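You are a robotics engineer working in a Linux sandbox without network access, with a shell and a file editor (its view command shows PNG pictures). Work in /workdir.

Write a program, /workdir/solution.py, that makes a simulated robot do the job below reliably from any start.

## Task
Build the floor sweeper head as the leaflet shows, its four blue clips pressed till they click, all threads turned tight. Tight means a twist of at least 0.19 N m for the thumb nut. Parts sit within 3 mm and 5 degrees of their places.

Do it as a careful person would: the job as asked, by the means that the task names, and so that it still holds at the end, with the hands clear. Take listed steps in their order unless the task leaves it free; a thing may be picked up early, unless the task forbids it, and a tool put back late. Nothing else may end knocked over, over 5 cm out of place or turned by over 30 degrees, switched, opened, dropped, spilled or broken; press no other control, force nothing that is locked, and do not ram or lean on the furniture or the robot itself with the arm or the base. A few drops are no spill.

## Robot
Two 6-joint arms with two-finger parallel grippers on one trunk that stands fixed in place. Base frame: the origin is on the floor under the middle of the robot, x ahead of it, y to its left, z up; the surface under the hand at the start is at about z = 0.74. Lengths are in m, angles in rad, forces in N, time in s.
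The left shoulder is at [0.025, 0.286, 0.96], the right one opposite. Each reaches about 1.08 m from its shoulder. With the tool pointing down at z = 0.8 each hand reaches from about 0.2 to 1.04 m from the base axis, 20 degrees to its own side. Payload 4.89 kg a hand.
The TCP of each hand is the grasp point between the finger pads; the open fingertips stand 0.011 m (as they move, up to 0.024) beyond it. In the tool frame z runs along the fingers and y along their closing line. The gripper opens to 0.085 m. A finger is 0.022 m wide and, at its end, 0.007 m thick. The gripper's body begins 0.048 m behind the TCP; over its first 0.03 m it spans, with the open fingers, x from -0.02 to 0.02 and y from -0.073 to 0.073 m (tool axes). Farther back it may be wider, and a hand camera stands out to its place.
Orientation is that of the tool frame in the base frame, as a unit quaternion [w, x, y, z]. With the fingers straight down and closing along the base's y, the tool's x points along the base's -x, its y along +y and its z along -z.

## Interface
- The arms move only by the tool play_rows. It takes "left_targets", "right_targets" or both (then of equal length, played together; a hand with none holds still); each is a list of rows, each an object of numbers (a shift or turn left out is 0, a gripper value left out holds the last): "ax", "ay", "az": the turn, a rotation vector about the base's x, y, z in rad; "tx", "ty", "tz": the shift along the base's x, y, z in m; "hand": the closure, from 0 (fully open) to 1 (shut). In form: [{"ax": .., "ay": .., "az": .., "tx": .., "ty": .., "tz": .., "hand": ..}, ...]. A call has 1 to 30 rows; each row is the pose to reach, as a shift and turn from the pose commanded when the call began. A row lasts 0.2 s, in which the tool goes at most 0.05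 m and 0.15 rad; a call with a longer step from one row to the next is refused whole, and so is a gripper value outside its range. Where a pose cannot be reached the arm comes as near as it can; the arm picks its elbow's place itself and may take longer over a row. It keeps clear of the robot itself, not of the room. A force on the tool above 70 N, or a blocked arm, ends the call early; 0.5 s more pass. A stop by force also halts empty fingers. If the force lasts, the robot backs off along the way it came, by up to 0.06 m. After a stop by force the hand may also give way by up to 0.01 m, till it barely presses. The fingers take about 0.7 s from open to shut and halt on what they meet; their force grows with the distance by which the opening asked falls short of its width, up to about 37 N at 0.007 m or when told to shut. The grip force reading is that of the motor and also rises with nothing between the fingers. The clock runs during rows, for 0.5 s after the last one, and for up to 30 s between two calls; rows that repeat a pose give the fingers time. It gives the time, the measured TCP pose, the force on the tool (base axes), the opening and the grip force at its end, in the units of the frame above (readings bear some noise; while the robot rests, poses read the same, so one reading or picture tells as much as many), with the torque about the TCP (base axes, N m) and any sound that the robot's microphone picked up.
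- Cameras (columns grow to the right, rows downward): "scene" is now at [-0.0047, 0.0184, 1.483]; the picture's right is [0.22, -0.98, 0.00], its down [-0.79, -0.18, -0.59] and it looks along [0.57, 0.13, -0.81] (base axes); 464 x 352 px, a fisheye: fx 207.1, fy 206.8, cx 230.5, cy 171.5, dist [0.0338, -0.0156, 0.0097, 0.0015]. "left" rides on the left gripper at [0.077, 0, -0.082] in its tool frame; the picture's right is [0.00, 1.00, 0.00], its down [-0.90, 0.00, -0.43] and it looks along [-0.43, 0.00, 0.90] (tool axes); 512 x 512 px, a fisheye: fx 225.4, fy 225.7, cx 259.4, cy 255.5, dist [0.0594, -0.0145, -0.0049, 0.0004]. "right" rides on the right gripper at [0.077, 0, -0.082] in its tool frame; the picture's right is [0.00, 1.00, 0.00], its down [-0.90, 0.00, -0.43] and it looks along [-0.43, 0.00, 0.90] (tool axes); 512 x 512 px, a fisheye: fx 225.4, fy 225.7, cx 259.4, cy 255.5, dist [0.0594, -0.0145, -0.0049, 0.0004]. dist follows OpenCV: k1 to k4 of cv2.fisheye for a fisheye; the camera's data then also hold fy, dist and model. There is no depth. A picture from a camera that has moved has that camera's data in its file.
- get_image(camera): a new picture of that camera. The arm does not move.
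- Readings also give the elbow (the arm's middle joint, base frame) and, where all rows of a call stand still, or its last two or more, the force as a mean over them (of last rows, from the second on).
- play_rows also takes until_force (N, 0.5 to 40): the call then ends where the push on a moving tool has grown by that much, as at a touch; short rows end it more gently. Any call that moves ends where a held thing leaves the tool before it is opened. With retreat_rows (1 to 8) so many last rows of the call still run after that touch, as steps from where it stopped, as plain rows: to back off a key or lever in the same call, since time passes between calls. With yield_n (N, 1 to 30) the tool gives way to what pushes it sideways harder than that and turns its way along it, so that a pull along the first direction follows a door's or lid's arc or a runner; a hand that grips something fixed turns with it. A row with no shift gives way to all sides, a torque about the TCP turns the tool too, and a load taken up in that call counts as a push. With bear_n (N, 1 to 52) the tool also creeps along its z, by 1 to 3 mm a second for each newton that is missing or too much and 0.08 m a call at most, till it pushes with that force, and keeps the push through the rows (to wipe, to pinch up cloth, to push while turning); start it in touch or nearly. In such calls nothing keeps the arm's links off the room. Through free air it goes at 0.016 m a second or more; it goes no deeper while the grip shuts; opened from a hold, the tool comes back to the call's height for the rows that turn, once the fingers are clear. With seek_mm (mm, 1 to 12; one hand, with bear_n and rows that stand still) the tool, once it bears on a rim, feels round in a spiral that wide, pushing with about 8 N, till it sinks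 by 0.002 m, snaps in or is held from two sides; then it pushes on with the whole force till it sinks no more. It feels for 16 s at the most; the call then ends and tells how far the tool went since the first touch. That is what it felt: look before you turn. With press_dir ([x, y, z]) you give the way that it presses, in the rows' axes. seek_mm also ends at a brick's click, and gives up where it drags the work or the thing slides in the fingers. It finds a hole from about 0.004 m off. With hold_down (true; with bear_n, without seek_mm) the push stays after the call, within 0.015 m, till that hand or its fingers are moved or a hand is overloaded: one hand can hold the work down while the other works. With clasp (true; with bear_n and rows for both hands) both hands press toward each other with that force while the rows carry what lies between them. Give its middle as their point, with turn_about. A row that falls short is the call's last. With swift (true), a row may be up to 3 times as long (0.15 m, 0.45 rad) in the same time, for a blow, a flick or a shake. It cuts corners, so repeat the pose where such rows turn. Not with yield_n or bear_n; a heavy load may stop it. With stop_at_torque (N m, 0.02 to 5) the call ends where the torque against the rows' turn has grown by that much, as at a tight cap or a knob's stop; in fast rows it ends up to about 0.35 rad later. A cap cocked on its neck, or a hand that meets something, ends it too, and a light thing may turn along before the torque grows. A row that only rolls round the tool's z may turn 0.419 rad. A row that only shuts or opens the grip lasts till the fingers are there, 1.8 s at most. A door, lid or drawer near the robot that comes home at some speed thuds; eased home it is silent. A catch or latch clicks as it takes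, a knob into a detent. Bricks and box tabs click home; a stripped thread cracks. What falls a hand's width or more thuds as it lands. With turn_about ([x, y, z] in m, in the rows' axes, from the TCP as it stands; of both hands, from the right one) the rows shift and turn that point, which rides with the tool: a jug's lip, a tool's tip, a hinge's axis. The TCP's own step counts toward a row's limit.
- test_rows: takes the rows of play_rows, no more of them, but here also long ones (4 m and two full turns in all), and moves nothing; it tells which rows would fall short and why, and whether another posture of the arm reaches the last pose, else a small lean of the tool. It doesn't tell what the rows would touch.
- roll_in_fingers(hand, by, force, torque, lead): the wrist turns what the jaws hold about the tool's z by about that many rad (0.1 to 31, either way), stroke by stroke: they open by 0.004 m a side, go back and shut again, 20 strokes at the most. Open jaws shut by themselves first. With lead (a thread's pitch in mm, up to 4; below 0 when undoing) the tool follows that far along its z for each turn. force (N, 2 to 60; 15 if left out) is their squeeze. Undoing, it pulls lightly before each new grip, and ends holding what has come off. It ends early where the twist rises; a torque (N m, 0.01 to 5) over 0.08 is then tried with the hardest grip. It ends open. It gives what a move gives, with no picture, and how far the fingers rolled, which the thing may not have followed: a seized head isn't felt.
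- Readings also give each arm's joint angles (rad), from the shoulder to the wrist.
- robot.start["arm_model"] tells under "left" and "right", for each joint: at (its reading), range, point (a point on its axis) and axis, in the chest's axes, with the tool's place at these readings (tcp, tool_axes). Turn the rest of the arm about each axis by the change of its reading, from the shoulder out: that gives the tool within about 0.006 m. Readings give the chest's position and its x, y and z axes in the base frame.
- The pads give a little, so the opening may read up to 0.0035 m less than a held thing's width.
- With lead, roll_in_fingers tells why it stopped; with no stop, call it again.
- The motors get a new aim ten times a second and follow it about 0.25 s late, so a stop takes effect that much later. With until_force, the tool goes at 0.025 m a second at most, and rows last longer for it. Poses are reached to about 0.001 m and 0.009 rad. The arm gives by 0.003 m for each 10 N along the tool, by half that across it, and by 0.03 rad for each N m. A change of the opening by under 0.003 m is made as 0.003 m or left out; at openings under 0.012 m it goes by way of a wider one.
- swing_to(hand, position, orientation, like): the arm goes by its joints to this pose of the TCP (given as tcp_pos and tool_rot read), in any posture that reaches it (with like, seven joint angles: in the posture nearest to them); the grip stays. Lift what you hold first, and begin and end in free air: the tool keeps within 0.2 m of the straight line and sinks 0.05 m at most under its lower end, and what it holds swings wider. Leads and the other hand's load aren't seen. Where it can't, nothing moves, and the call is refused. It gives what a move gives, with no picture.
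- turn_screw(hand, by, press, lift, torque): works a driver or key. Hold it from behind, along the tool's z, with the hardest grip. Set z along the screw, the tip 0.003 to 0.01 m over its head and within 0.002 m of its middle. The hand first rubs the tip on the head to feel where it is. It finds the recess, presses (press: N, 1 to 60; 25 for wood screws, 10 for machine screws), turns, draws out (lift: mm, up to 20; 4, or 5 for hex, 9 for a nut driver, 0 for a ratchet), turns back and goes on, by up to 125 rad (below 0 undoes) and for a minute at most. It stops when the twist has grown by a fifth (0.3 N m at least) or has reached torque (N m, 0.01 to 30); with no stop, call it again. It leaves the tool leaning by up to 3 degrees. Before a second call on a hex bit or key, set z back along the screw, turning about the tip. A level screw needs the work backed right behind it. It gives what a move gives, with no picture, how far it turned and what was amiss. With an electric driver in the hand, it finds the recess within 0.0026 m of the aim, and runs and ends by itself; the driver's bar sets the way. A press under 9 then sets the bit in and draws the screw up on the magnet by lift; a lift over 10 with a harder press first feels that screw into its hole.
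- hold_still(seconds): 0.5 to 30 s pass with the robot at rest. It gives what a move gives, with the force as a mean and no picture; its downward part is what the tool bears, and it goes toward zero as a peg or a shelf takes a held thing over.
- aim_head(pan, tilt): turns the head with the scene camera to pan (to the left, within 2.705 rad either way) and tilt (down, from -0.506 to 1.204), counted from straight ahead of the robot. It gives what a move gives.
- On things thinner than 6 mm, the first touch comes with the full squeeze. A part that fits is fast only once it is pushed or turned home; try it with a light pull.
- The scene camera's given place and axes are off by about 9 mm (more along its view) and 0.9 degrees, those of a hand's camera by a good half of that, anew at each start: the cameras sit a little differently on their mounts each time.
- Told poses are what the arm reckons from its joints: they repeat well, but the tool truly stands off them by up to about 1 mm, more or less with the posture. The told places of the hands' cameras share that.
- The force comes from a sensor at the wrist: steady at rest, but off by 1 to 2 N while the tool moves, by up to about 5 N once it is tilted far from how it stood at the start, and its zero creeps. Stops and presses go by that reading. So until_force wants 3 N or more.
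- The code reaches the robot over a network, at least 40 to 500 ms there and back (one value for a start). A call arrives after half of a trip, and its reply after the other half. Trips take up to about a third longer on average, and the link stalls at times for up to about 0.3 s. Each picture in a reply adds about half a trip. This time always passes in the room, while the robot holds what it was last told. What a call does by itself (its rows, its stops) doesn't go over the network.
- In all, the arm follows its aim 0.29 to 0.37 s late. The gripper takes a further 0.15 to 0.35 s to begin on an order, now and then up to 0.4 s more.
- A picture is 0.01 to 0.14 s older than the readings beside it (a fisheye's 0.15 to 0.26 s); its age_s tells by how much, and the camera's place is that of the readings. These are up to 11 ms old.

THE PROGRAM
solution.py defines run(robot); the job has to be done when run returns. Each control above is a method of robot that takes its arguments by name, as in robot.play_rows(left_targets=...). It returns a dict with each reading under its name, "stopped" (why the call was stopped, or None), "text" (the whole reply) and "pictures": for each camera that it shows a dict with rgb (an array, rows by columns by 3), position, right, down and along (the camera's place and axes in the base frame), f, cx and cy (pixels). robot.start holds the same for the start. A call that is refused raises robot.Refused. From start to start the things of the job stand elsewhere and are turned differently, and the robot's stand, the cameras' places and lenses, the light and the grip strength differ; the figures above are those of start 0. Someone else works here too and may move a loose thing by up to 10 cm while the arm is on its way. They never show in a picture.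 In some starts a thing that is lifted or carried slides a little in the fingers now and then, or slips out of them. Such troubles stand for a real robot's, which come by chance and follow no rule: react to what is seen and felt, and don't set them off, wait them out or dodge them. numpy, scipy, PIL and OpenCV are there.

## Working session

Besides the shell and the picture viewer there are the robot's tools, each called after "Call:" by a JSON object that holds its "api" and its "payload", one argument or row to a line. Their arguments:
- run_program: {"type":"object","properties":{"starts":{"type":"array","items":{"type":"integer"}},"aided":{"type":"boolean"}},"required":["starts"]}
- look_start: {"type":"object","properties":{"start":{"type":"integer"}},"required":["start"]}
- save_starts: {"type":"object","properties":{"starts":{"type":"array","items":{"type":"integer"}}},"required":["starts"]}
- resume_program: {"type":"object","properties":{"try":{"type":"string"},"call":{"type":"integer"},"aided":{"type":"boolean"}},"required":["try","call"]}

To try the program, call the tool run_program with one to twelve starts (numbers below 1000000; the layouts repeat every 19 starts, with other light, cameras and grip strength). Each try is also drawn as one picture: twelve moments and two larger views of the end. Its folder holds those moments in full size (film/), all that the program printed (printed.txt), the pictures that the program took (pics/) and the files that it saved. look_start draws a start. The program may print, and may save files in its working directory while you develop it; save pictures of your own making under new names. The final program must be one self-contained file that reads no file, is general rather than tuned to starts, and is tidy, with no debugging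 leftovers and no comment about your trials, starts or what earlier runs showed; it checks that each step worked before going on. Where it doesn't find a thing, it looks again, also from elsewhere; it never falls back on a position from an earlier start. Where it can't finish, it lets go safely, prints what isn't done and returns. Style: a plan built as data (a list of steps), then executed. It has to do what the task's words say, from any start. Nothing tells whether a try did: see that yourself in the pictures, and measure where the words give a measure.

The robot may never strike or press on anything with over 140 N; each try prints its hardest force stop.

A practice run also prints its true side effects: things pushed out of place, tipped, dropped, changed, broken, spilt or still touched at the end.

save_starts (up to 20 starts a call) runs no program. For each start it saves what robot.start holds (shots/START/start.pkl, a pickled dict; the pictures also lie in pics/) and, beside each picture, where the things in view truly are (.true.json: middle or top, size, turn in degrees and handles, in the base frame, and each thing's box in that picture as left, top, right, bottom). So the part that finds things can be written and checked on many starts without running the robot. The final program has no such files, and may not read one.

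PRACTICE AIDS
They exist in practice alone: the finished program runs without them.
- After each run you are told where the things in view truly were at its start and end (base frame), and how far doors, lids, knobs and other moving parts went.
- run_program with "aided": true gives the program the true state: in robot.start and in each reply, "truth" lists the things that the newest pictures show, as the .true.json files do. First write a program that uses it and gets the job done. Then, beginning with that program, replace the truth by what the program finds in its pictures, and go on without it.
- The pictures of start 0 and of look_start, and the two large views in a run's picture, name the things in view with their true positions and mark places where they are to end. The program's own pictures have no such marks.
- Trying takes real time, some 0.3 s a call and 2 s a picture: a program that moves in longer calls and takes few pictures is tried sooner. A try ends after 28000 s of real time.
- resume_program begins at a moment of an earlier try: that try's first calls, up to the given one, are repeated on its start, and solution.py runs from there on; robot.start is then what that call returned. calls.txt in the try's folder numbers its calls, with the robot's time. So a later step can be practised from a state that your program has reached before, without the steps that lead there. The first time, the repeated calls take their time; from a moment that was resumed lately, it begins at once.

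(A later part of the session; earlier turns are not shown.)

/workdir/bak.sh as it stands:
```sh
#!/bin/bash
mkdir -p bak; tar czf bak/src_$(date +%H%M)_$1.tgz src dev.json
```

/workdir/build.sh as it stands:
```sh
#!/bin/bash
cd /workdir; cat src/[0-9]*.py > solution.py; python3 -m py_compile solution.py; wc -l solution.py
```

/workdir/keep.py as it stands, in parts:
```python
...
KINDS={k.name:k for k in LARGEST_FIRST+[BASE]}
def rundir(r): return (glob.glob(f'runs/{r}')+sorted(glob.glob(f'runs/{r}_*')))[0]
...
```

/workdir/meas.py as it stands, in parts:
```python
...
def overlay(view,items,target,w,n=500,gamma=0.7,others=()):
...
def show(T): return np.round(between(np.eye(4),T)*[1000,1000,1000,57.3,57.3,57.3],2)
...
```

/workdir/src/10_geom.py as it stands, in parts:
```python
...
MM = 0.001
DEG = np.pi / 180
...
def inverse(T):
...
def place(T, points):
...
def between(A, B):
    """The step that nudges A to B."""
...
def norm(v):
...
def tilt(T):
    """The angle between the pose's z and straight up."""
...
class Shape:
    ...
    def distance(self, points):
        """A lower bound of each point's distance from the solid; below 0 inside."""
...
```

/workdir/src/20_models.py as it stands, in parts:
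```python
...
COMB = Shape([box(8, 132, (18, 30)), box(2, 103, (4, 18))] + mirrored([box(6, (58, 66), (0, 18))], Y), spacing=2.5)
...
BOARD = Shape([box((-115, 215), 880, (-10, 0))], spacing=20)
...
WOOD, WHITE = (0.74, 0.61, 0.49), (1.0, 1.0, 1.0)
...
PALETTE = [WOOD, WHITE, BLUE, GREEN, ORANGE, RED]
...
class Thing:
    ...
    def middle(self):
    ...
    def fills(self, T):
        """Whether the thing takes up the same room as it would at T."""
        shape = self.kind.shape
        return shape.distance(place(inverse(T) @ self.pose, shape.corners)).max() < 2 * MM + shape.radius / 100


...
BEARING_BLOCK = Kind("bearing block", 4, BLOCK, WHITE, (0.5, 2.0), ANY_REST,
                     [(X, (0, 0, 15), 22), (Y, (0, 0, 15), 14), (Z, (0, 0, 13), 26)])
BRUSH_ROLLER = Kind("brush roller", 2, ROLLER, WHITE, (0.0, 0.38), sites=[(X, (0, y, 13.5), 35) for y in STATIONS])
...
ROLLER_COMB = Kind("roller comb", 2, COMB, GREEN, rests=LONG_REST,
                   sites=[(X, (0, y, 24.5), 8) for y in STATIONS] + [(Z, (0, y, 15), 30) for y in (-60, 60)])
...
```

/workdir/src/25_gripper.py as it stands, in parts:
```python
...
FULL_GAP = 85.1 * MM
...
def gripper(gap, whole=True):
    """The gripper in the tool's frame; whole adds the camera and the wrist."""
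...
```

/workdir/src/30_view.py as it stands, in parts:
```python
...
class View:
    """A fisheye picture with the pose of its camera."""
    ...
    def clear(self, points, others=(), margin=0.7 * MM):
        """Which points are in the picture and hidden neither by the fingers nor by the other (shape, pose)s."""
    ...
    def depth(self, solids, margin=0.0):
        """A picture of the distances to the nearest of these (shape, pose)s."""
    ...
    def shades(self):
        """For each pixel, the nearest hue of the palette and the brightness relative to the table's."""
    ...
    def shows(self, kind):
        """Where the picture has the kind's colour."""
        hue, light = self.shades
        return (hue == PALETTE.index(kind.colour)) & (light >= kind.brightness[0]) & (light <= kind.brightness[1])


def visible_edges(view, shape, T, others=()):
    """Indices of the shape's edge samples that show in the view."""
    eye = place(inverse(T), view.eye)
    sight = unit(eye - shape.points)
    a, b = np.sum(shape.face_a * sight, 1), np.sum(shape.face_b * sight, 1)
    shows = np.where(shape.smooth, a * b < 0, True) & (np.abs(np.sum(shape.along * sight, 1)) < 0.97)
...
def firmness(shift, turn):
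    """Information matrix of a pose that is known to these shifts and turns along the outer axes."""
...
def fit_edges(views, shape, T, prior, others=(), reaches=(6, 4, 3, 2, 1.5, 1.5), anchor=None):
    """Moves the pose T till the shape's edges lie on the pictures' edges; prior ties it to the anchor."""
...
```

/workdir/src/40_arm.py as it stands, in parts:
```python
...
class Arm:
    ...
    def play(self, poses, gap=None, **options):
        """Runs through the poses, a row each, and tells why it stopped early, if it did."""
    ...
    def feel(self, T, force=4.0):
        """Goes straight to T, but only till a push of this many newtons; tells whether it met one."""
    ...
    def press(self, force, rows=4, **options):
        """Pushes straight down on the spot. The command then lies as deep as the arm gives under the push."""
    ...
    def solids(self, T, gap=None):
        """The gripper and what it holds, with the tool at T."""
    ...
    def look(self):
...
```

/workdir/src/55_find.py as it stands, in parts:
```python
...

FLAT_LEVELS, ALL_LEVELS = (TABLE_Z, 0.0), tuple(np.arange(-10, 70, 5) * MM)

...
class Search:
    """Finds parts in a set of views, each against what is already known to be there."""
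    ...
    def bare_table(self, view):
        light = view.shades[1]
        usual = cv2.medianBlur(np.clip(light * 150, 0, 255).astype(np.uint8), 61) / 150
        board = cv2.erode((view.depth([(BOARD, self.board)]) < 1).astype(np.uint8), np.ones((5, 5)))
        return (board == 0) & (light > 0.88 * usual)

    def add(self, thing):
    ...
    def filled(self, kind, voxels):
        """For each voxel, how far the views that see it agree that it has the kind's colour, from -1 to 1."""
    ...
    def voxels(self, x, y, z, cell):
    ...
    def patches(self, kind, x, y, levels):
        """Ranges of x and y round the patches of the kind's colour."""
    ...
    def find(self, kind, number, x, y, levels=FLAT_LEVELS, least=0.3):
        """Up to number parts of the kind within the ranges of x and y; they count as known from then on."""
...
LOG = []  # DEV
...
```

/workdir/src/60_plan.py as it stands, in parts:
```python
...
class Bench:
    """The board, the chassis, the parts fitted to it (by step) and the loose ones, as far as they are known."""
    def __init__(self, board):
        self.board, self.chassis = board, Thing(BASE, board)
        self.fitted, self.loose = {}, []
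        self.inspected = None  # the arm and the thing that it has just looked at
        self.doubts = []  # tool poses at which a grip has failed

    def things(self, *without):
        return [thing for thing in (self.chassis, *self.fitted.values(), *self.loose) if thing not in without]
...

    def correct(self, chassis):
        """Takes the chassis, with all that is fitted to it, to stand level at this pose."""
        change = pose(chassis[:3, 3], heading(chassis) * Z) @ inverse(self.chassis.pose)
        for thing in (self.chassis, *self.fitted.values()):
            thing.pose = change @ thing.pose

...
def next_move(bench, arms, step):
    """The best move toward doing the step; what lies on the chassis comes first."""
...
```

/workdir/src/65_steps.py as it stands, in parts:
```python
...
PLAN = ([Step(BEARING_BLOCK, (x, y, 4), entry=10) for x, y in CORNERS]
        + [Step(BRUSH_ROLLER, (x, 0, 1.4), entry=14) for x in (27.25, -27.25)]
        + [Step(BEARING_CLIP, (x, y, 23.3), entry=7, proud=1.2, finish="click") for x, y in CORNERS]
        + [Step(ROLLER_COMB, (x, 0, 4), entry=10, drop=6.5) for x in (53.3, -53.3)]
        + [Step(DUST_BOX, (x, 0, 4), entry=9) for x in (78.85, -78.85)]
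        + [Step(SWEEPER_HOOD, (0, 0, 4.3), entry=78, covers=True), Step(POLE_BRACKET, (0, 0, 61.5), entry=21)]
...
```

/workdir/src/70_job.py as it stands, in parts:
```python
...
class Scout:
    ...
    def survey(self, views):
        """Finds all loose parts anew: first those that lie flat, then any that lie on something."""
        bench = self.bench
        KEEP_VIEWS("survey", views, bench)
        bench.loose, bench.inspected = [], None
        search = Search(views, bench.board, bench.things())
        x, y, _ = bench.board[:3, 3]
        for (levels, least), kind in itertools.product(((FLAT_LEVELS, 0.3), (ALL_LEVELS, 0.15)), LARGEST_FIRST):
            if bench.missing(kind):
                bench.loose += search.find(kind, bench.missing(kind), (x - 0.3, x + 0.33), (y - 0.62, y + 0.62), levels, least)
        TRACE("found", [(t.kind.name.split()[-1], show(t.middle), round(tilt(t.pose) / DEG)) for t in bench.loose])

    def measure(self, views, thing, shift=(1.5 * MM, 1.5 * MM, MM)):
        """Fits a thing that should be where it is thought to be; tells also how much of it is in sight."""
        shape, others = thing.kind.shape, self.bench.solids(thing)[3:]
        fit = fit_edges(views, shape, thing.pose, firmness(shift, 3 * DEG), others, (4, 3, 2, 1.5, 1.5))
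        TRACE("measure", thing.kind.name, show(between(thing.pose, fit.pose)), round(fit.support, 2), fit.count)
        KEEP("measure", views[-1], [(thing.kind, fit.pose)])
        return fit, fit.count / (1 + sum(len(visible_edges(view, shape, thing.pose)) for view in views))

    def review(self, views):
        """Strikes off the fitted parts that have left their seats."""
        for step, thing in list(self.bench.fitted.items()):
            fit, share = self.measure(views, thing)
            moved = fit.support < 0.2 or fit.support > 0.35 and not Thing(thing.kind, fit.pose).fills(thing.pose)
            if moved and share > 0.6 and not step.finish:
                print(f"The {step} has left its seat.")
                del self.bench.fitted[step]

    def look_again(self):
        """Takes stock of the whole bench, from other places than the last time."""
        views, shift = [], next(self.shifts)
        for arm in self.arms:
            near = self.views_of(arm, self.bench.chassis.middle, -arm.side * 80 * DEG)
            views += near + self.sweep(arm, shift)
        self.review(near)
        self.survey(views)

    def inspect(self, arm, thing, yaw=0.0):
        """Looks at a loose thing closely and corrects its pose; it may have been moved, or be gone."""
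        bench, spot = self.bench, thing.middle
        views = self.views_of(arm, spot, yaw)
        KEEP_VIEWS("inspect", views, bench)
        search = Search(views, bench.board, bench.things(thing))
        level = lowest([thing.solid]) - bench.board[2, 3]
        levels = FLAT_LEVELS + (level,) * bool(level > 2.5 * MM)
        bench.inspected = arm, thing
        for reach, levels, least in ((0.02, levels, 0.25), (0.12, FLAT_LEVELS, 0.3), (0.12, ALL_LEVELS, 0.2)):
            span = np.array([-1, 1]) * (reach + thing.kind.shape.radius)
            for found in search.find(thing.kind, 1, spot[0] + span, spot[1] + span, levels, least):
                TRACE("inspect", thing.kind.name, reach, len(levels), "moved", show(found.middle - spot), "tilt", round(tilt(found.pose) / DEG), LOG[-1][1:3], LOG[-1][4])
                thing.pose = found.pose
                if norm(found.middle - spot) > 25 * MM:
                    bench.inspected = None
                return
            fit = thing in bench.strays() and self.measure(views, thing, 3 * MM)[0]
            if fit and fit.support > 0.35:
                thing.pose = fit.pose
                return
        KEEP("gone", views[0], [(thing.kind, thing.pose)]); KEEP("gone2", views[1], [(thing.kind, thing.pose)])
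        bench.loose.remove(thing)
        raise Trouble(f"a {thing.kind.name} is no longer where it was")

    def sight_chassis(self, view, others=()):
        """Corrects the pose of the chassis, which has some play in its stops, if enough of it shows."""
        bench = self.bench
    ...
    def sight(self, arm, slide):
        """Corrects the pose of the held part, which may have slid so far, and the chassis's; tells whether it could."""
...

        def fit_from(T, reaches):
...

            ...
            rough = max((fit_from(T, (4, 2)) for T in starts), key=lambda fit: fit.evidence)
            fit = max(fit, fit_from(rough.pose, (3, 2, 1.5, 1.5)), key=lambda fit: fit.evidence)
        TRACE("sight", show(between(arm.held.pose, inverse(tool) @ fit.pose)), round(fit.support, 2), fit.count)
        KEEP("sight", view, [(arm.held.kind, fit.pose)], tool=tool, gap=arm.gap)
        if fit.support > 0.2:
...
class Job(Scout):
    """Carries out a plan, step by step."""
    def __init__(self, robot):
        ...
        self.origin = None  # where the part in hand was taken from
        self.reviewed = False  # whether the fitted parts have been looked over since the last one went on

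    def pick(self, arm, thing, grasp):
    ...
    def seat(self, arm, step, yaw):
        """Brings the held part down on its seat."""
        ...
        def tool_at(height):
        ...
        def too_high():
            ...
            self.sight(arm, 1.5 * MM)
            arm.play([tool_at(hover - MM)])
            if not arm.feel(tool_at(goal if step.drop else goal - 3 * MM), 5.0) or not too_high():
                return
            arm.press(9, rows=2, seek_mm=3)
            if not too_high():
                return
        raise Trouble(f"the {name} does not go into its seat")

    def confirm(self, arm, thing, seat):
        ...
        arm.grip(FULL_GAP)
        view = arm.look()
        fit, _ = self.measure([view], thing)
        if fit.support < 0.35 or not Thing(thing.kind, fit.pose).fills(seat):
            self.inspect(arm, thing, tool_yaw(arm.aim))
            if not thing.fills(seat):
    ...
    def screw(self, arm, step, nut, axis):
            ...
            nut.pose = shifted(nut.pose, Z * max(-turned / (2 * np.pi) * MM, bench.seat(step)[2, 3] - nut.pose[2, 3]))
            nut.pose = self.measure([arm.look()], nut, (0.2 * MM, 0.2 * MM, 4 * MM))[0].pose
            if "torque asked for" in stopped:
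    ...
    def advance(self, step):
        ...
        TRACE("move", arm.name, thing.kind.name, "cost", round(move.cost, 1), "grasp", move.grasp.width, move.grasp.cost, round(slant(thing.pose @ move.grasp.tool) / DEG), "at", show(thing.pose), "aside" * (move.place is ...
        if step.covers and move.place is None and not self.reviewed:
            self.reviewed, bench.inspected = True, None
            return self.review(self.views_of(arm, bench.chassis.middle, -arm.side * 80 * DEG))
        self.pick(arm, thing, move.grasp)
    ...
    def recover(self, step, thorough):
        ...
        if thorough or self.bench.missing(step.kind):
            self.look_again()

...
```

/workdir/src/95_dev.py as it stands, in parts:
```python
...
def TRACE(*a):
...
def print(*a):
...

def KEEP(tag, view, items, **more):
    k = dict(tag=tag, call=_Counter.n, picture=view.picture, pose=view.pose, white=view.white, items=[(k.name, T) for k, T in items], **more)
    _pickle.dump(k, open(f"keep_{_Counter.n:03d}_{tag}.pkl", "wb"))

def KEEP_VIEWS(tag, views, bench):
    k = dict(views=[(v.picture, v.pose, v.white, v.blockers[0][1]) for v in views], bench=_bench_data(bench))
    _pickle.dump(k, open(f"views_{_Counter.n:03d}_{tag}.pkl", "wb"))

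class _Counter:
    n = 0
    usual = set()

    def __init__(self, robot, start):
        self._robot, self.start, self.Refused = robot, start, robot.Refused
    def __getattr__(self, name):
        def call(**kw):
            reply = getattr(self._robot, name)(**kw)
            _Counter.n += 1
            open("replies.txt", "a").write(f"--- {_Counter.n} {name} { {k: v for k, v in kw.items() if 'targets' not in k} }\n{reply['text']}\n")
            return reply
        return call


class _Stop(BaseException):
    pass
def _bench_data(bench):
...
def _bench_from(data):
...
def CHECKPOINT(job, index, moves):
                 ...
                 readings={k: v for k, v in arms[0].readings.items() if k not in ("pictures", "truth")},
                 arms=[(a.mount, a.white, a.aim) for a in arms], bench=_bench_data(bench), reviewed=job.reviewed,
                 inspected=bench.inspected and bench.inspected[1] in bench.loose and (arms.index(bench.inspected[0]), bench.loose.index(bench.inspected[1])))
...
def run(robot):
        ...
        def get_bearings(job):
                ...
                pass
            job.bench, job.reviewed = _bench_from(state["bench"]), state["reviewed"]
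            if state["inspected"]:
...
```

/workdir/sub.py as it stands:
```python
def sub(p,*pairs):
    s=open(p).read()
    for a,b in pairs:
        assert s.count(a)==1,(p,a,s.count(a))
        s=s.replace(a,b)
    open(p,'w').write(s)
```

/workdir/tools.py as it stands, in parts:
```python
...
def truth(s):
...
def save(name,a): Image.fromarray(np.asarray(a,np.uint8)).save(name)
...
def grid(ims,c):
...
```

View /workdir/tmp/a.png

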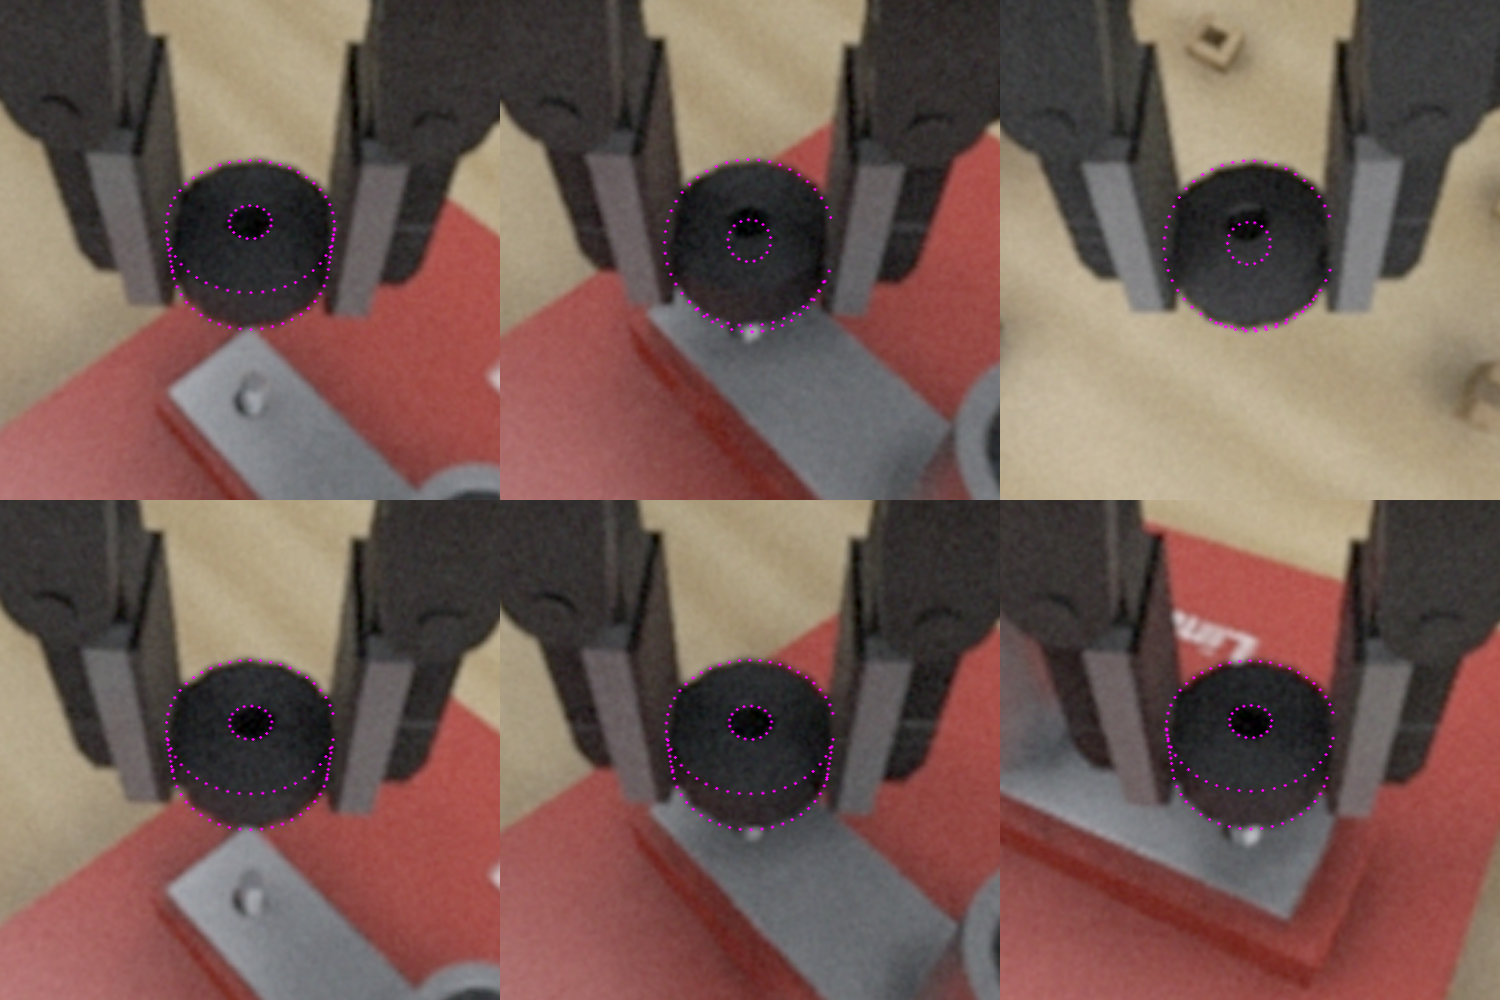

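```bash
cd /workdir && cat > vw.py <<'EOF'
from keep import *
def bench_from(data):
    bench = Bench(data["board"])
    bench.chassis.pose, bench.doubts = data["chassis"], list(data["doubts"])
    bench.fitted = {PLAN[i]: Thing(PLAN[i].kind, T) for i, T in data["fitted"].items()}
    bench.loose = [Thing(KINDS[n], T) for n, T in data["loose"]]
    return bench
def load_views(run,call):
    k=pk(glob.glob(f'{rundir(run)}/views_{call:03d}_*.pkl')[0]); V=[]
    for pic,P,white,tool in k['views']:
        v=View(pic,white=white); v.pose=P; v.blockers=[(gripper(FULL_GAP,whole=False),tool)]; V.append(v)
    return V,bench_from(k['bench']),k
def nearest(V,p,n=6):
    V=[v for v in V if v.clear(np.array([p]))[0]]
    return sorted(V,key=lambda v:norm(v.eye-p))[:n]
if __name__=='__main__':
    V,b,k=load_views(sys.argv[1],int(sys.argv[2])); p=np.array(list(map(float,sys.argv[3:6]))); w=float(sys.argv[6])
    items=[t.solid for t in b.things(b.chassis) if norm(t.middle-p)<w] if len(sys.argv)>7 else []
    save('tmp/a.png',grid([overlay(v,items,p,w,450) for v in nearest(V,p)],3))
EOF
python3 vw.py 011_start1 48 0.467 0.551 0.763 0.14
cat > tmp/t.py <<'EOF'
from vw import *
V,b,k=load_views('011_start1',48)
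S=Search(V,b.board,b.things())
for lv in (FLAT_LEVELS,ALL_LEVELS):
    print(S.patches(BEARING_BLOCK,(0.4,0.55),(0.48,0.62),lv))
    print(S.find(BEARING_BLOCK,1,(0.4,0.55),(0.48,0.62),lv,0.15),[(l[1],l[2],l[4]) for l in LOG])
g=S.voxels((0.445,0.49),(0.53,0.575),(0.003,0.03),0.005); print(S.filled(BEARING_BLOCK,g).max(2).round(1))
EOF
python3 - <<'EOF'
import sys; sys.path.insert(0,'/workdir'); exec(open('/workdir/tmp/t.py').read())
EOF
```

```text
[(array([0.43447641, 0.55552359]), array([0.47447641, 0.60552359]))]
[Thing(kind=Kind(name='bearing block', number=4, shape=<meas.Shape object at 0x7f531df5f4d0>, colour=(1.0, 1.0, 1.0), brightness=(0.5, 2.0), rests=((0, 0, 0), (0, 1.5707963267948966, 0), (1.5707963267948966, 0, 0), (0, 3.141592653589793, 0)), sites=[(array([1., 0., 0.]), (0, 0, 15), 22), (array([0., 1., 0.]), (0, 0, 15), 14), (array([0., 0., 1.]), (0, 0, 13), 26)]), pose=array([[-0.82155863, -0.57012404,  0.00000098,  0.46663508],
       [-0.57012404,  0.82155863,  0.00000288,  0.54882697],
       [-0.00000244,  0.0000018 , -1.        ,  0.77457208],
       [ 0.        ,  0.        ,  0.        ,  1.        ]]))] [(0.58, [(38, 0.3, -2), (35, 0.26, 2), (8, 0.22, 0), (4, 0.21, 0)], 0.3)]
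[(array([0.43947641, 0.55552359]), array([0.47447641, 0.61552359]))]
[] [(0.58, [(38, 0.3, -2), (35, 0.26, 2), (8, 0.22, 0), (4, 0.21, 0)], 0.3)]
[[ 0.   0.   0.   0.   0.   0.   0.   0.   0. ]
 [ 0.   0.   0.   0.   0.   0.   0.   0.   0. ]
 [ 0.   0.   0.   0.   0.   0.   0.7  0.   0. ]
 [ 0.7  0.3  0.   0.   0.   0.6  0.8  0.8  0.8]
 [ 0.7  0.4  0.   0.   0.   0.   0.8  0.8  0.8]
 [ 0.4  0.4  0.4  0.4  0.   0.   0.1  0.5  0.6]
 [-0.5 -0.1 -0.5  0.   0.   0.  -0.5 -0.8 -0.5]
 [-0.9 -0.9 -0.9 -0.9  0.  -0.3 -0.8 -0.8 -0.5]
 [-0.9 -0.9 -0.9 -0.9 -0.8 -0.8 -0.8 -0.6 -0.5]]
```

View /workdir/tmp/a.png

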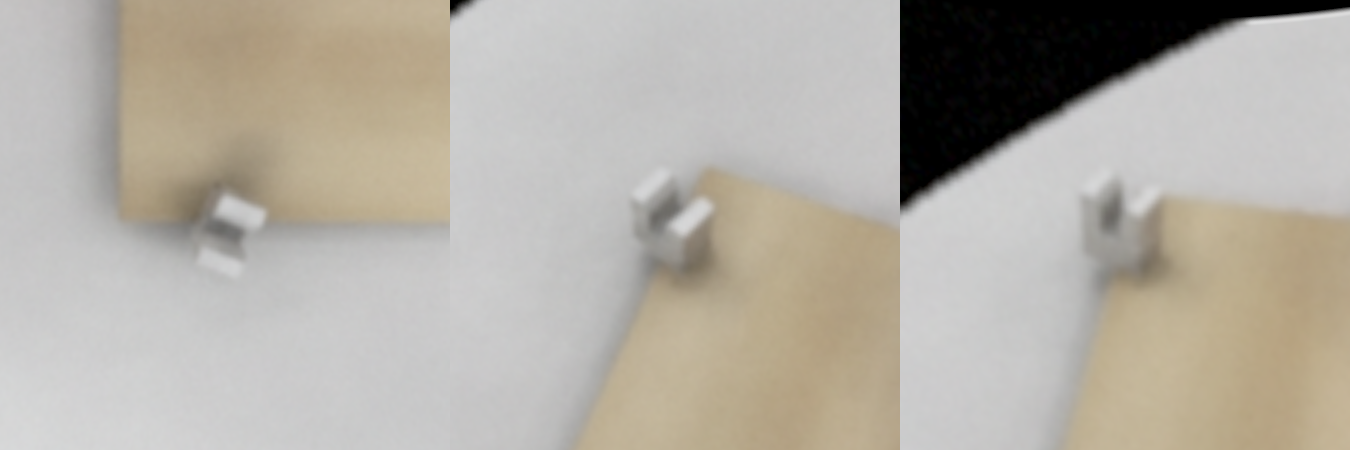

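```bash
cd /workdir && cat > tmp/t.py <<'EOF'
from vw import *
import tools
for s in range(19):
    T=[t for c in ('scene','left','right') for t in tools.truth(s,c)] if 0 else tools.truth(s)
    print(s,[(t['name'].split()[-1],t['centre']) for t in (T if isinstance(T,list) else T['things']) if t['name'] in('bearing block',) and t['centre'][2]<0.762 or t['name']=='pole bracket' and t['centre'][2]<0.772 or t['name']=='thumb nut' and t['centre'][2]<0.756])
V,b,k=load_views('011_start1',424)
comb=Thing(ROLLER_COMB,b.seat(PLAN[11]))
ims=[]
for pair in (V[:2],V[8:10]):
    for reaches in ((4,3,2,1.5,1.5),(2,1.5,1.5)):
        f=fit_edges(pair,COMB,comb.pose,firmness((1.5*MM,1.5*MM,MM),3*DEG),b.solids()[3:],reaches); print(show(inverse(comb.pose)@f.pose),f.support,f.count)
    ims+=[overlay(v,[comb.solid],comb.middle,0.17,700,others=b.solids()[4:]) for v in pair]
save('tmp/a.png',grid(ims,2))
EOF
grep -n "def truth" -A8 tools.py; PYTHONPATH=. python3 tmp/t.py
```

```text
4:def truth(s):
5-    out={}
6-    for c in ['scene','left','right']:
7-        for t in json.load(open(f'/workdir/shots/{s}/pics/000_{c}.true.json'))['things']:
8-            out[(t['name'],tuple(t['centre']))]=t
9-    return list(out.values())
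10-def save(name,a): Image.fromarray(np.asarray(a,np.uint8)).save(name)
11-def project(cam,P):
12-    P=np.asarray(P,float)-cam['position']Traceback (most recent call last):
  File "/workdir/tmp/t.py", line 1, in <module>
    from vw import *
  File "/workdir/vw.py", line 1, in <module>
    from keep import *
  File "/workdir/keep.py", line 1, in <module>
    from meas import *
  File "/workdir/meas.py", line 2, in <module>
    for _f in sorted(glob.glob('/workdir/src/[1-8]*.py')): exec(compile(open(_f).read(),_f,'exec'))
                                                           ~~~~^^^^^^^^^^^^^^^^^^^^^^^^^^^^^^^^^^^^
  File "/workdir/src/10_geom.py", line 6, in <module>
    import cv2
ModuleNotFoundError: No module named 'cv2'
```

View /workdir/tmp/a.png

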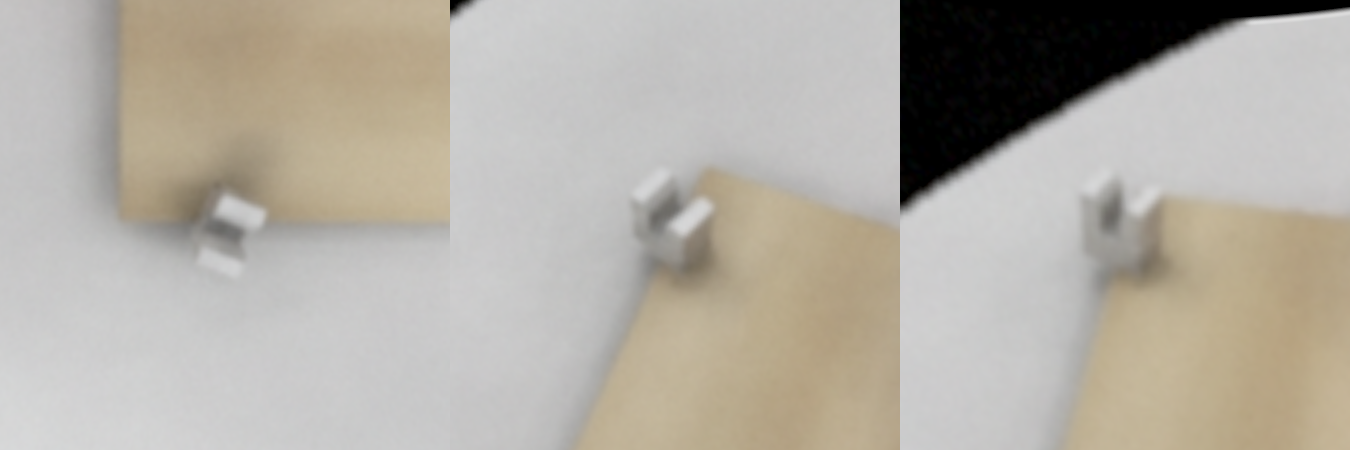

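```bash
cd /workdir && cat > py <<'EOF'
#!/bin/bash
cd /workdir; PYTHONPATH=/workdir:$PYTHONPATH python3 "$@"
EOF
chmod +x py; ./py tmp/t.py
```

```text
0 []
1 []
2 []
3 []
4 []
5 []
6 []
7 []
8 []
9 []
10 []
11 []
12 []
13 []
14 []
15 []
16 []
17 []
18 []
[ 3.38 -0.56  0.49  0.17 -7.37  0.15] 0.5978975816501951 417
[ 3.1  -0.61  0.45  0.16 -6.82  0.15] 0.5872085100484732 415
[ 0.38  0.15  0.86 -0.86 -0.49  0.02] 0.596139212243998 398
[ 0.38  0.15  0.86 -0.86 -0.5   0.02] 0.5975390941893425 397
```

View /workdir/tmp/a.png

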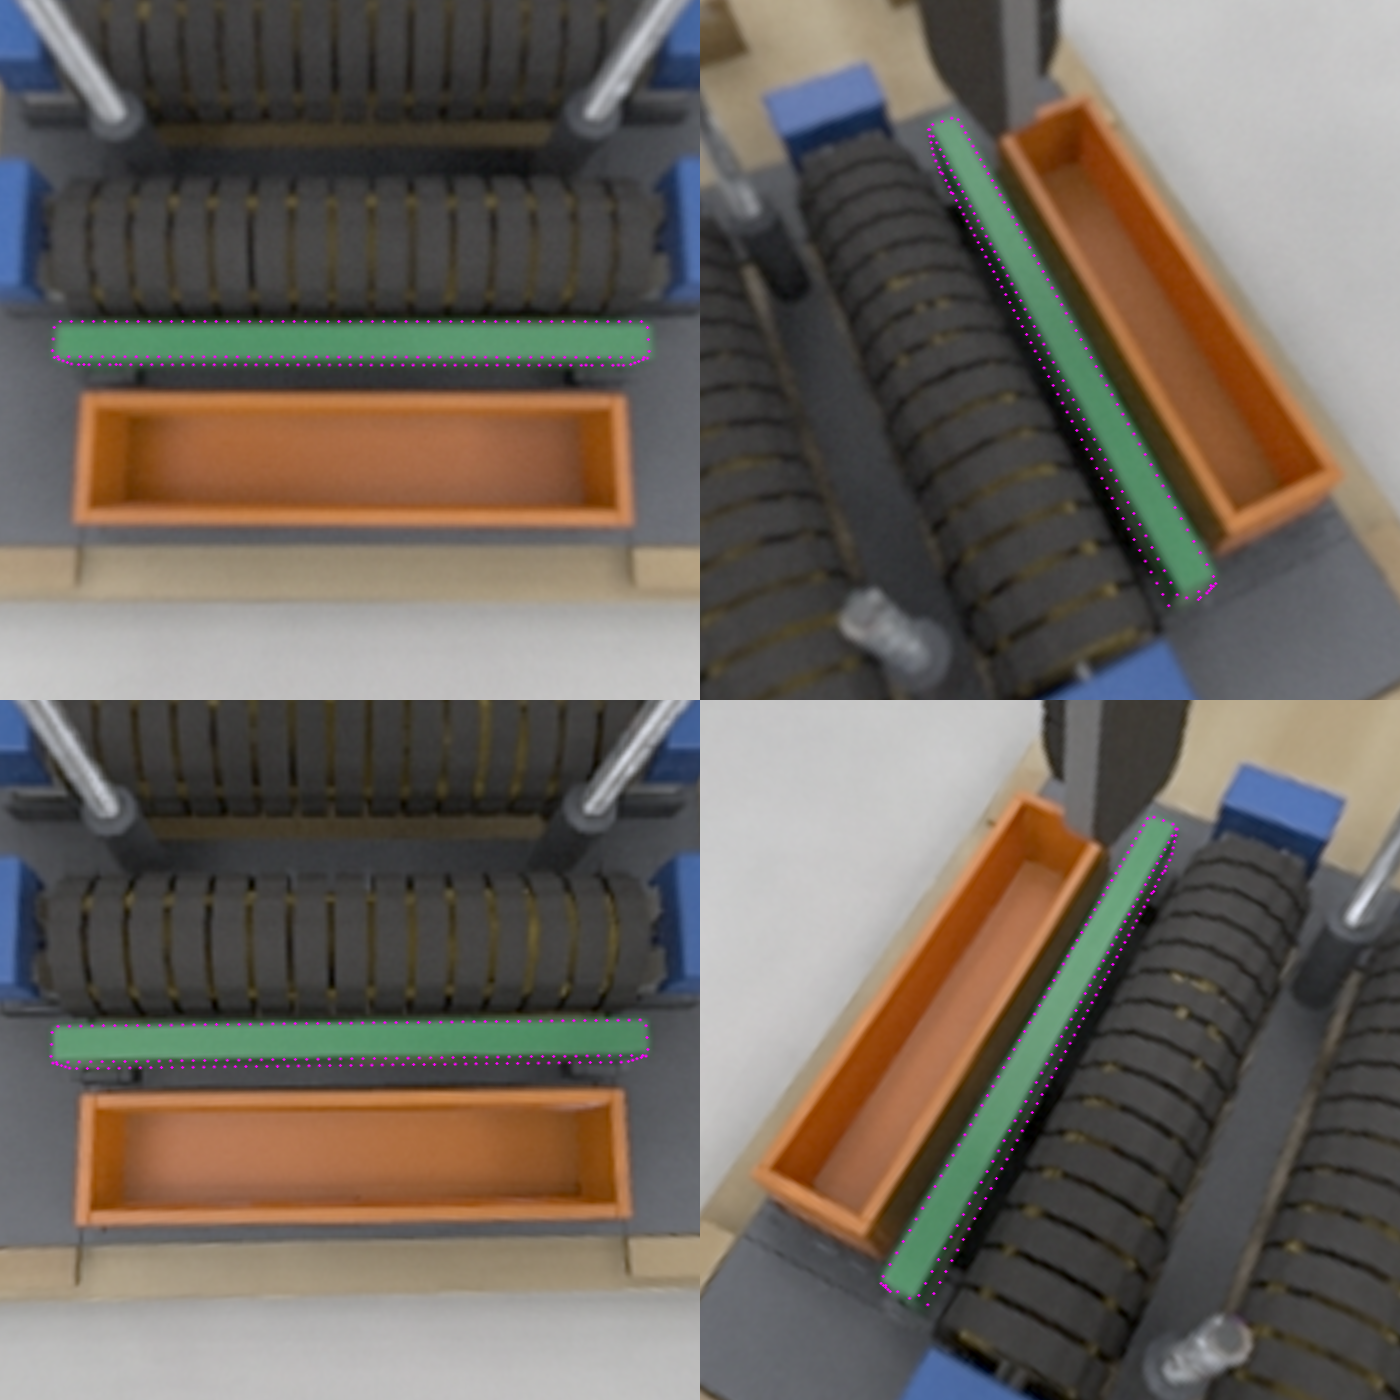

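```bash
cd /workdir && python3 - <<'EOF'
from sub import sub
sub('src/20_models.py',
('''        """Whether the thing takes up the same room as it would at T."""
        shape = self.kind.shape
        return shape.distance(place(inverse(T) @ self.pose, shape.corners)).max() < 2 * MM + shape.radius / 100
''','''        """Whether the thing takes up the same room as it would at T, judged by its upper half."""
        shape, off = self.kind.shape, inverse(T) @ self.pose
        upper = shape.corners[shape.corners[:, 2] > shape.middle[2]]
        return tilt(off) < 15 * DEG and shape.distance(place(off, upper)).max() < 2.5 * MM + shape.radius / 100
'''))
sub('src/30_view.py',
('''        return (hue == PALETTE.index(kind.colour)) & (light >= kind.brightness[0]) & (light <= kind.brightness[1])
''','''        return (hue == PALETTE.index(kind.colour)) & (light >= kind.brightness[0]) & (light <= kind.brightness[1])

    def tally(self, thing, others):
        """Of the pixels that the thing would cover, how many have its colour, are in sight, and there are in all."""
        own = self.depth([thing.solid], -0.5 * MM)
        seen = (own < np.minimum(1, self.depth(others, MM) + MM)) & (self.open_area > 0)
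        return np.array([np.sum(seen & self.shows(thing.kind)), seen.sum(), np.sum(own < 1)])
'''))
sub('src/55_find.py',
('''        light = view.shades[1]
        usual = cv2.medianBlur(np.clip(light * 150, 0, 255).astype(np.uint8), 61) / 150
        board = cv2.erode((view.depth([(BOARD, self.board)]) < 1).astype(np.uint8), np.ones((5, 5)))
        return (board == 0) & (light > 0.88 * usual)
''','''        """Where the picture shows the even white of the table, softly shaded at most."""
        light = view.shades[1]
        board = cv2.erode((view.depth([(BOARD, self.board)]) < 1).astype(np.uint8), np.ones((5, 5)))
        white = ((view.shades[0] == PALETTE.index(WHITE)) & (light > 0.5)).astype(np.float32)
        white = cv2.erode(white, np.ones((3, 3)))
        smooth = cv2.GaussianBlur(light * white, (0, 0), 3) / (cv2.GaussianBlur(white, (0, 0), 3) + 1e-6)
        rough = cv2.GaussianBlur(np.abs(light / (smooth + 1e-6) - 1) * white, (0, 0), 2)
        return (board == 0) & (rough < ROUGH)
'''),
('''FLAT_LEVELS, ALL''','''ROUGH = 0.02
FLAT_LEVELS, ALL'''))
sub('src/70_job.py',
('''    def measure(self, views, thing, shift=(1.5 * MM, 1.5 * MM, MM)):
        """Fits a thing that should be where it is thought to be; tells also how much of it is in sight."""
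''','''    def measure(self, views, thing, shift=(1.5 * MM, 1.5 * MM, MM)):
        """Fits a thing that should be where it is thought to be."""
'''),
('''        return fit, fit.count / (1 + sum(len(visible_edges(view, shape, thing.pose)) for view in views))

    def review(self, views):
        """Strikes off the fitted parts that have left their seats."""
        for step, thing in list(self.bench.fitted.items()):
            fit, share = self.measure(views, thing)
            moved = fit.support < 0.2 or fit.support > 0.35 and not Thing(thing.kind, fit.pose).fills(thing.pose)
            if moved and share > 0.6 and not step.finish:
                print(f"The {step} has left its seat.")
                del self.bench.fitted[step]
''','''        return fit

    def stands(self, views, thing, least=0.35):
        """Whether colour and edges show the thing at its pose; None if too little of that place is in sight."""
        coloured, seen, whole = sum(view.tally(thing, self.bench.solids(thing)[3:]) for view in views)
        if seen <= 0.25 * whole:
            return None
        fit = self.measure(views, thing)
        TRACE("   colour", round(coloured / seen, 2), "seen", round(seen / whole, 2))
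        return bool(coloured > 0.4 * seen and fit.support > least and Thing(thing.kind, fit.pose).fills(thing.pose))

    def review(self, views):
        """Strikes off the fitted parts that have left their seats."""
        for step, thing in list(self.bench.fitted.items()):
            if not step.finish and self.stands(views, thing, 0.2) is False:
                print(f"The {step} has left its seat.")
                del self.bench.fitted[step]
'''),
('''    def look_again(self):
        """Takes stock of the whole bench, from other places than the last time."""
''','''    def look_again(self, step):
        """Takes stock of the whole bench, from other places than the last time; the step may have done itself."""
'''),
('''        self.review(near)
        self.survey(views)
''','''        self.review(near)
        if not step.finish and self.stands(near, seated := Thing(step.kind, self.bench.seat(step)), 0.45):
            self.bench.fitted[step] = seated
        self.survey(views)
'''),
('self.measure(views, thing, 3 * MM)[0]','self.measure(views, thing, 3 * MM)'),
('''            fit = max(fit, fit_from(rough.pose, (3, 2, 1.5, 1.5)), key=lambda fit: fit.evidence)
''','''            other = fit_from(rough.pose, (3, 2, 1.5, 1.5))
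            TRACE("   wide", show(between(fit.pose, other.pose)), round(fit.support, 2), fit.count, round(other.support, 2), other.count)
            fit = other if other.support * other.count > 1.25 * fit.support * fit.count else fit
'''),
('''            arm.play([tool_at(hover - MM)])
            if not arm.feel(tool_at(goal if step.drop else goal - 3 * MM), 5.0) or not too_high():
                return
            arm.press(9, rows=2, seek_mm=3)
            if not too_high():
                return
''','''            arm.feel(tool_at(hover - MM))
            if not arm.feel(tool_at(goal if step.drop else goal - 3 * MM), 5.0) or not too_high():
                return
            for options in ({}, {"seek_mm": 3}):
                arm.press(9, rows=2, **options)
                if not too_high():
                    return
'''),
('''        view = arm.look()
        fit, _ = self.measure([view], thing)
        if fit.support < 0.35 or not Thing(thing.kind, fit.pose).fills(seat):
''','''        if not self.stands([arm.look()], thing):
'''),
('(0.2 * MM, 0.2 * MM, 4 * MM))[0].pose','(0.2 * MM, 0.2 * MM, 4 * MM)).pose'),
('self.look_again()','self.look_again(step)'),
('''        bench = self.bench
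        move = next_move(bench, self.arms, step)
''','''        bench = self.bench
        for thing in bench.loose:
            if thing.kind is step.kind and not step.finish and thing.fills(bench.seat(step)):
                return bench.fit(step, thing)
        move = next_move(bench, self.arms, step)
'''),
('''        bench.loose.remove(thing)
        bench.fitted[step] = Thing(step.kind, bench.seat(step, move.yaw))
        bench.doubts.clear()
        self.reviewed = False
''','''        bench.fit(step, thing)
'''),
('''not self.reviewed:
            self.reviewed, bench.inspected = True, None
''','''not bench.reviewed:
            bench.reviewed, bench.inspected = True, None
'''),
('''        self.reviewed = False  # whether the fitted parts have been looked over since the last one went on
''',''),
)
sub('src/60_plan.py',
('''        self.doubts = []  # tool poses at which a grip has failed
''','''        self.doubts = []  # tool poses at which a grip has failed
        self.reviewed = False  # whether the fitted parts have been looked over since the last one went on
'''),
('''    def correct(self, chassis):''','''    def fit(self, step, thing):
        self.loose.remove(thing)
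        self.fitted[step], self.doubts, self.reviewed = Thing(step.kind, self.seat(step)), [], False

    def correct(self, chassis):'''))
sub('src/95_dev.py',
('reviewed=job.reviewed','reviewed=bench.reviewed'),
('job.bench, job.reviewed = _bench_from(state["bench"]), state["reviewed"]','job.bench = _bench_from(state["bench"])\n            job.bench.reviewed = state["reviewed"]'),
('''items=[(k.name, T) for k, T in items], **more)
''','''items=[(k.name, T) for k, T in items], truth=_Counter.truth, **more)
    for kind, T in items:
        _against_truth(Thing(kind, T))
'''),
('''bench=_bench_data(bench))
    _pickle''','''bench=_bench_data(bench), truth=list(_Counter.truths.values()))
    _pickle'''),
('''def KEEP(tag''','''def _against_truth(thing):
    near = [t for t in _Counter.truth if t["name"].endswith(thing.kind.name)]
    if near:
        t = min(near, key=lambda t: norm(thing.middle - t["centre"]))
        off = t["centre"] - thing.middle
        if norm(off) > 2.2 * MM or abs(t["tilt"] - tilt(thing.pose) / DEG) > 4 and thing.kind is not BRUSH_ROLLER:
            TRACE("      TRUTH off", show(off), "tilt", t["tilt"], "mine", round(tilt(thing.pose) / DEG))


def KEEP(tag'''),
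('''    usual = set()
''','''    usual = set()
    truth, truths = [], {}
'''),
('''            _Counter.n += 1
''','''            _Counter.n += 1
            if name == "get_image" and reply.get("truth"):
                _Counter.truth = reply["truth"]["things"] if isinstance(reply["truth"], dict) else reply["truth"]
                open("truth.txt", "a").write(f"[{_Counter.n}] " + "; ".join(f"{t['name']} {t['centre']} {t['yaw']} {t['tilt']}" for t in _Counter.truth) + "\\n")
                _Counter.truths.update({(t["name"], tuple(np.round(t["centre"], 2))): {**t, "call": _Counter.n} for t in _Counter.truth})
'''))
EOF
cat > tmp/t.py <<'EOF'
from vw import *
V,b,k=load_views('011_start1',48)
S=Search(V,b.board,b.things())
ims=[]
for i in (3,4,5):
    v=V[i]; ims+=[np.clip(v.rgb,0,255).astype(np.uint8)]
for i in (3,4,5):
    v=V[i]; m=v.shows(BEARING_BLOCK)*np.where(S.table[i],80,255); ims+=[np.dstack([m]*3).astype(np.uint8)]
save('tmp/a.png',grid(ims,3))
print(S.find(BEARING_BLOCK,4,(0.28,0.91),(-0.47,0.76)) and [(l[1],l[2][:2],l[4],show(l[3])) for l in LOG])
EOF
./py tmp/t.py
```

```text
[(0.56, [(-42, 0.12, -2), (-44, 0.12, 0)], 0.12, array([ 614.84,  731.41,  765.74,    1.9 , -180.  ,   -0.  ])), (0.56, [(21, 0.25, 1), (17, 0.23, 1)], 0.25, array([ 468.73, -258.14,  756.98,   67.43,  -72.11,  -72.11])), (0.57, [(17, 0.24, 0), (14, 0.24, -2)], 0.24, array([ 467.99, -260.56,  750.92,  126.44,    1.85, -126.45])), (0.85, [(164, 0.5, 2), (93, 0.44, -2)], 0.5, array([477.66, 334.03, 749.79,   0.  ,  -0.  ,  32.7 ])), (0.95, [(166, 0.42, 2), (96, 0.37, -2)], 0.42, array([567.54, 328.64, 749.58,  -0.  ,   0.  ,  76.71])), (0.99, [(50, 0.27, 1), (30, 0.24, 1)], 0.27, array([616.  , 318.14, 754.69,  69.45,  69.03,  69.03])), (0.48, [(-42, 0.13, 1), (-44, 0.14, 1)], 0.13, array([766.74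, 735.19, 746.57, -66.59,  73.33, -73.33])), (0.71, [(15, 0.22, 0), (10, 0.22, 0)], 0.22, array([802.23, 292.93, 761.33, -69.64,  69.06,  69.64])), (0.83, [(149, 0.5, 2), (96, 0.45, -2)], 0.5, array([475.53, 275.76, 750.88,   1.75,   3.19,  92.9 ])), (0.73, [(145, 0.47, 2), (84, 0.41, -2)], 0.47, array([465.94, 551.3 , 750.65,   0.  ,   0.  , -21.09]))]
```

View /workdir/tmp/a.png

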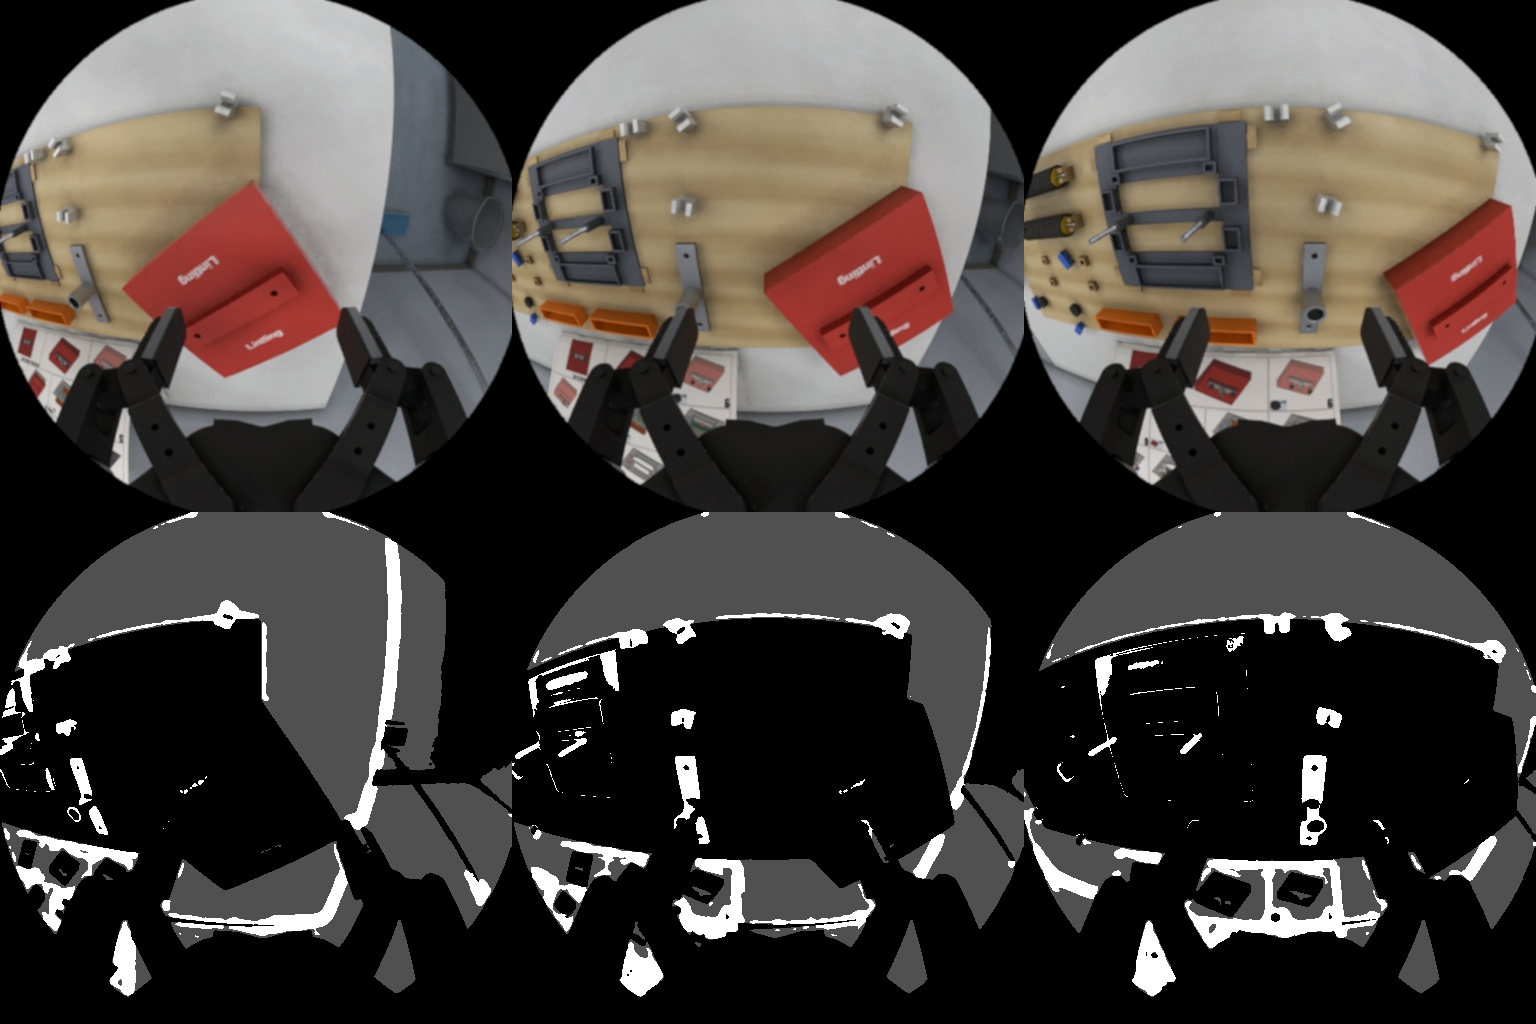

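```bash
cd /workdir && cat > tmp/noscrew.py <<'EOF'
Job.screw = lambda *a: None
EOF
echo '{"patch": "/workdir/tmp/noscrew.py"}' > dev.json; ./build.sh; ./bak.sh batch1
```

```text
1855 solution.py
```

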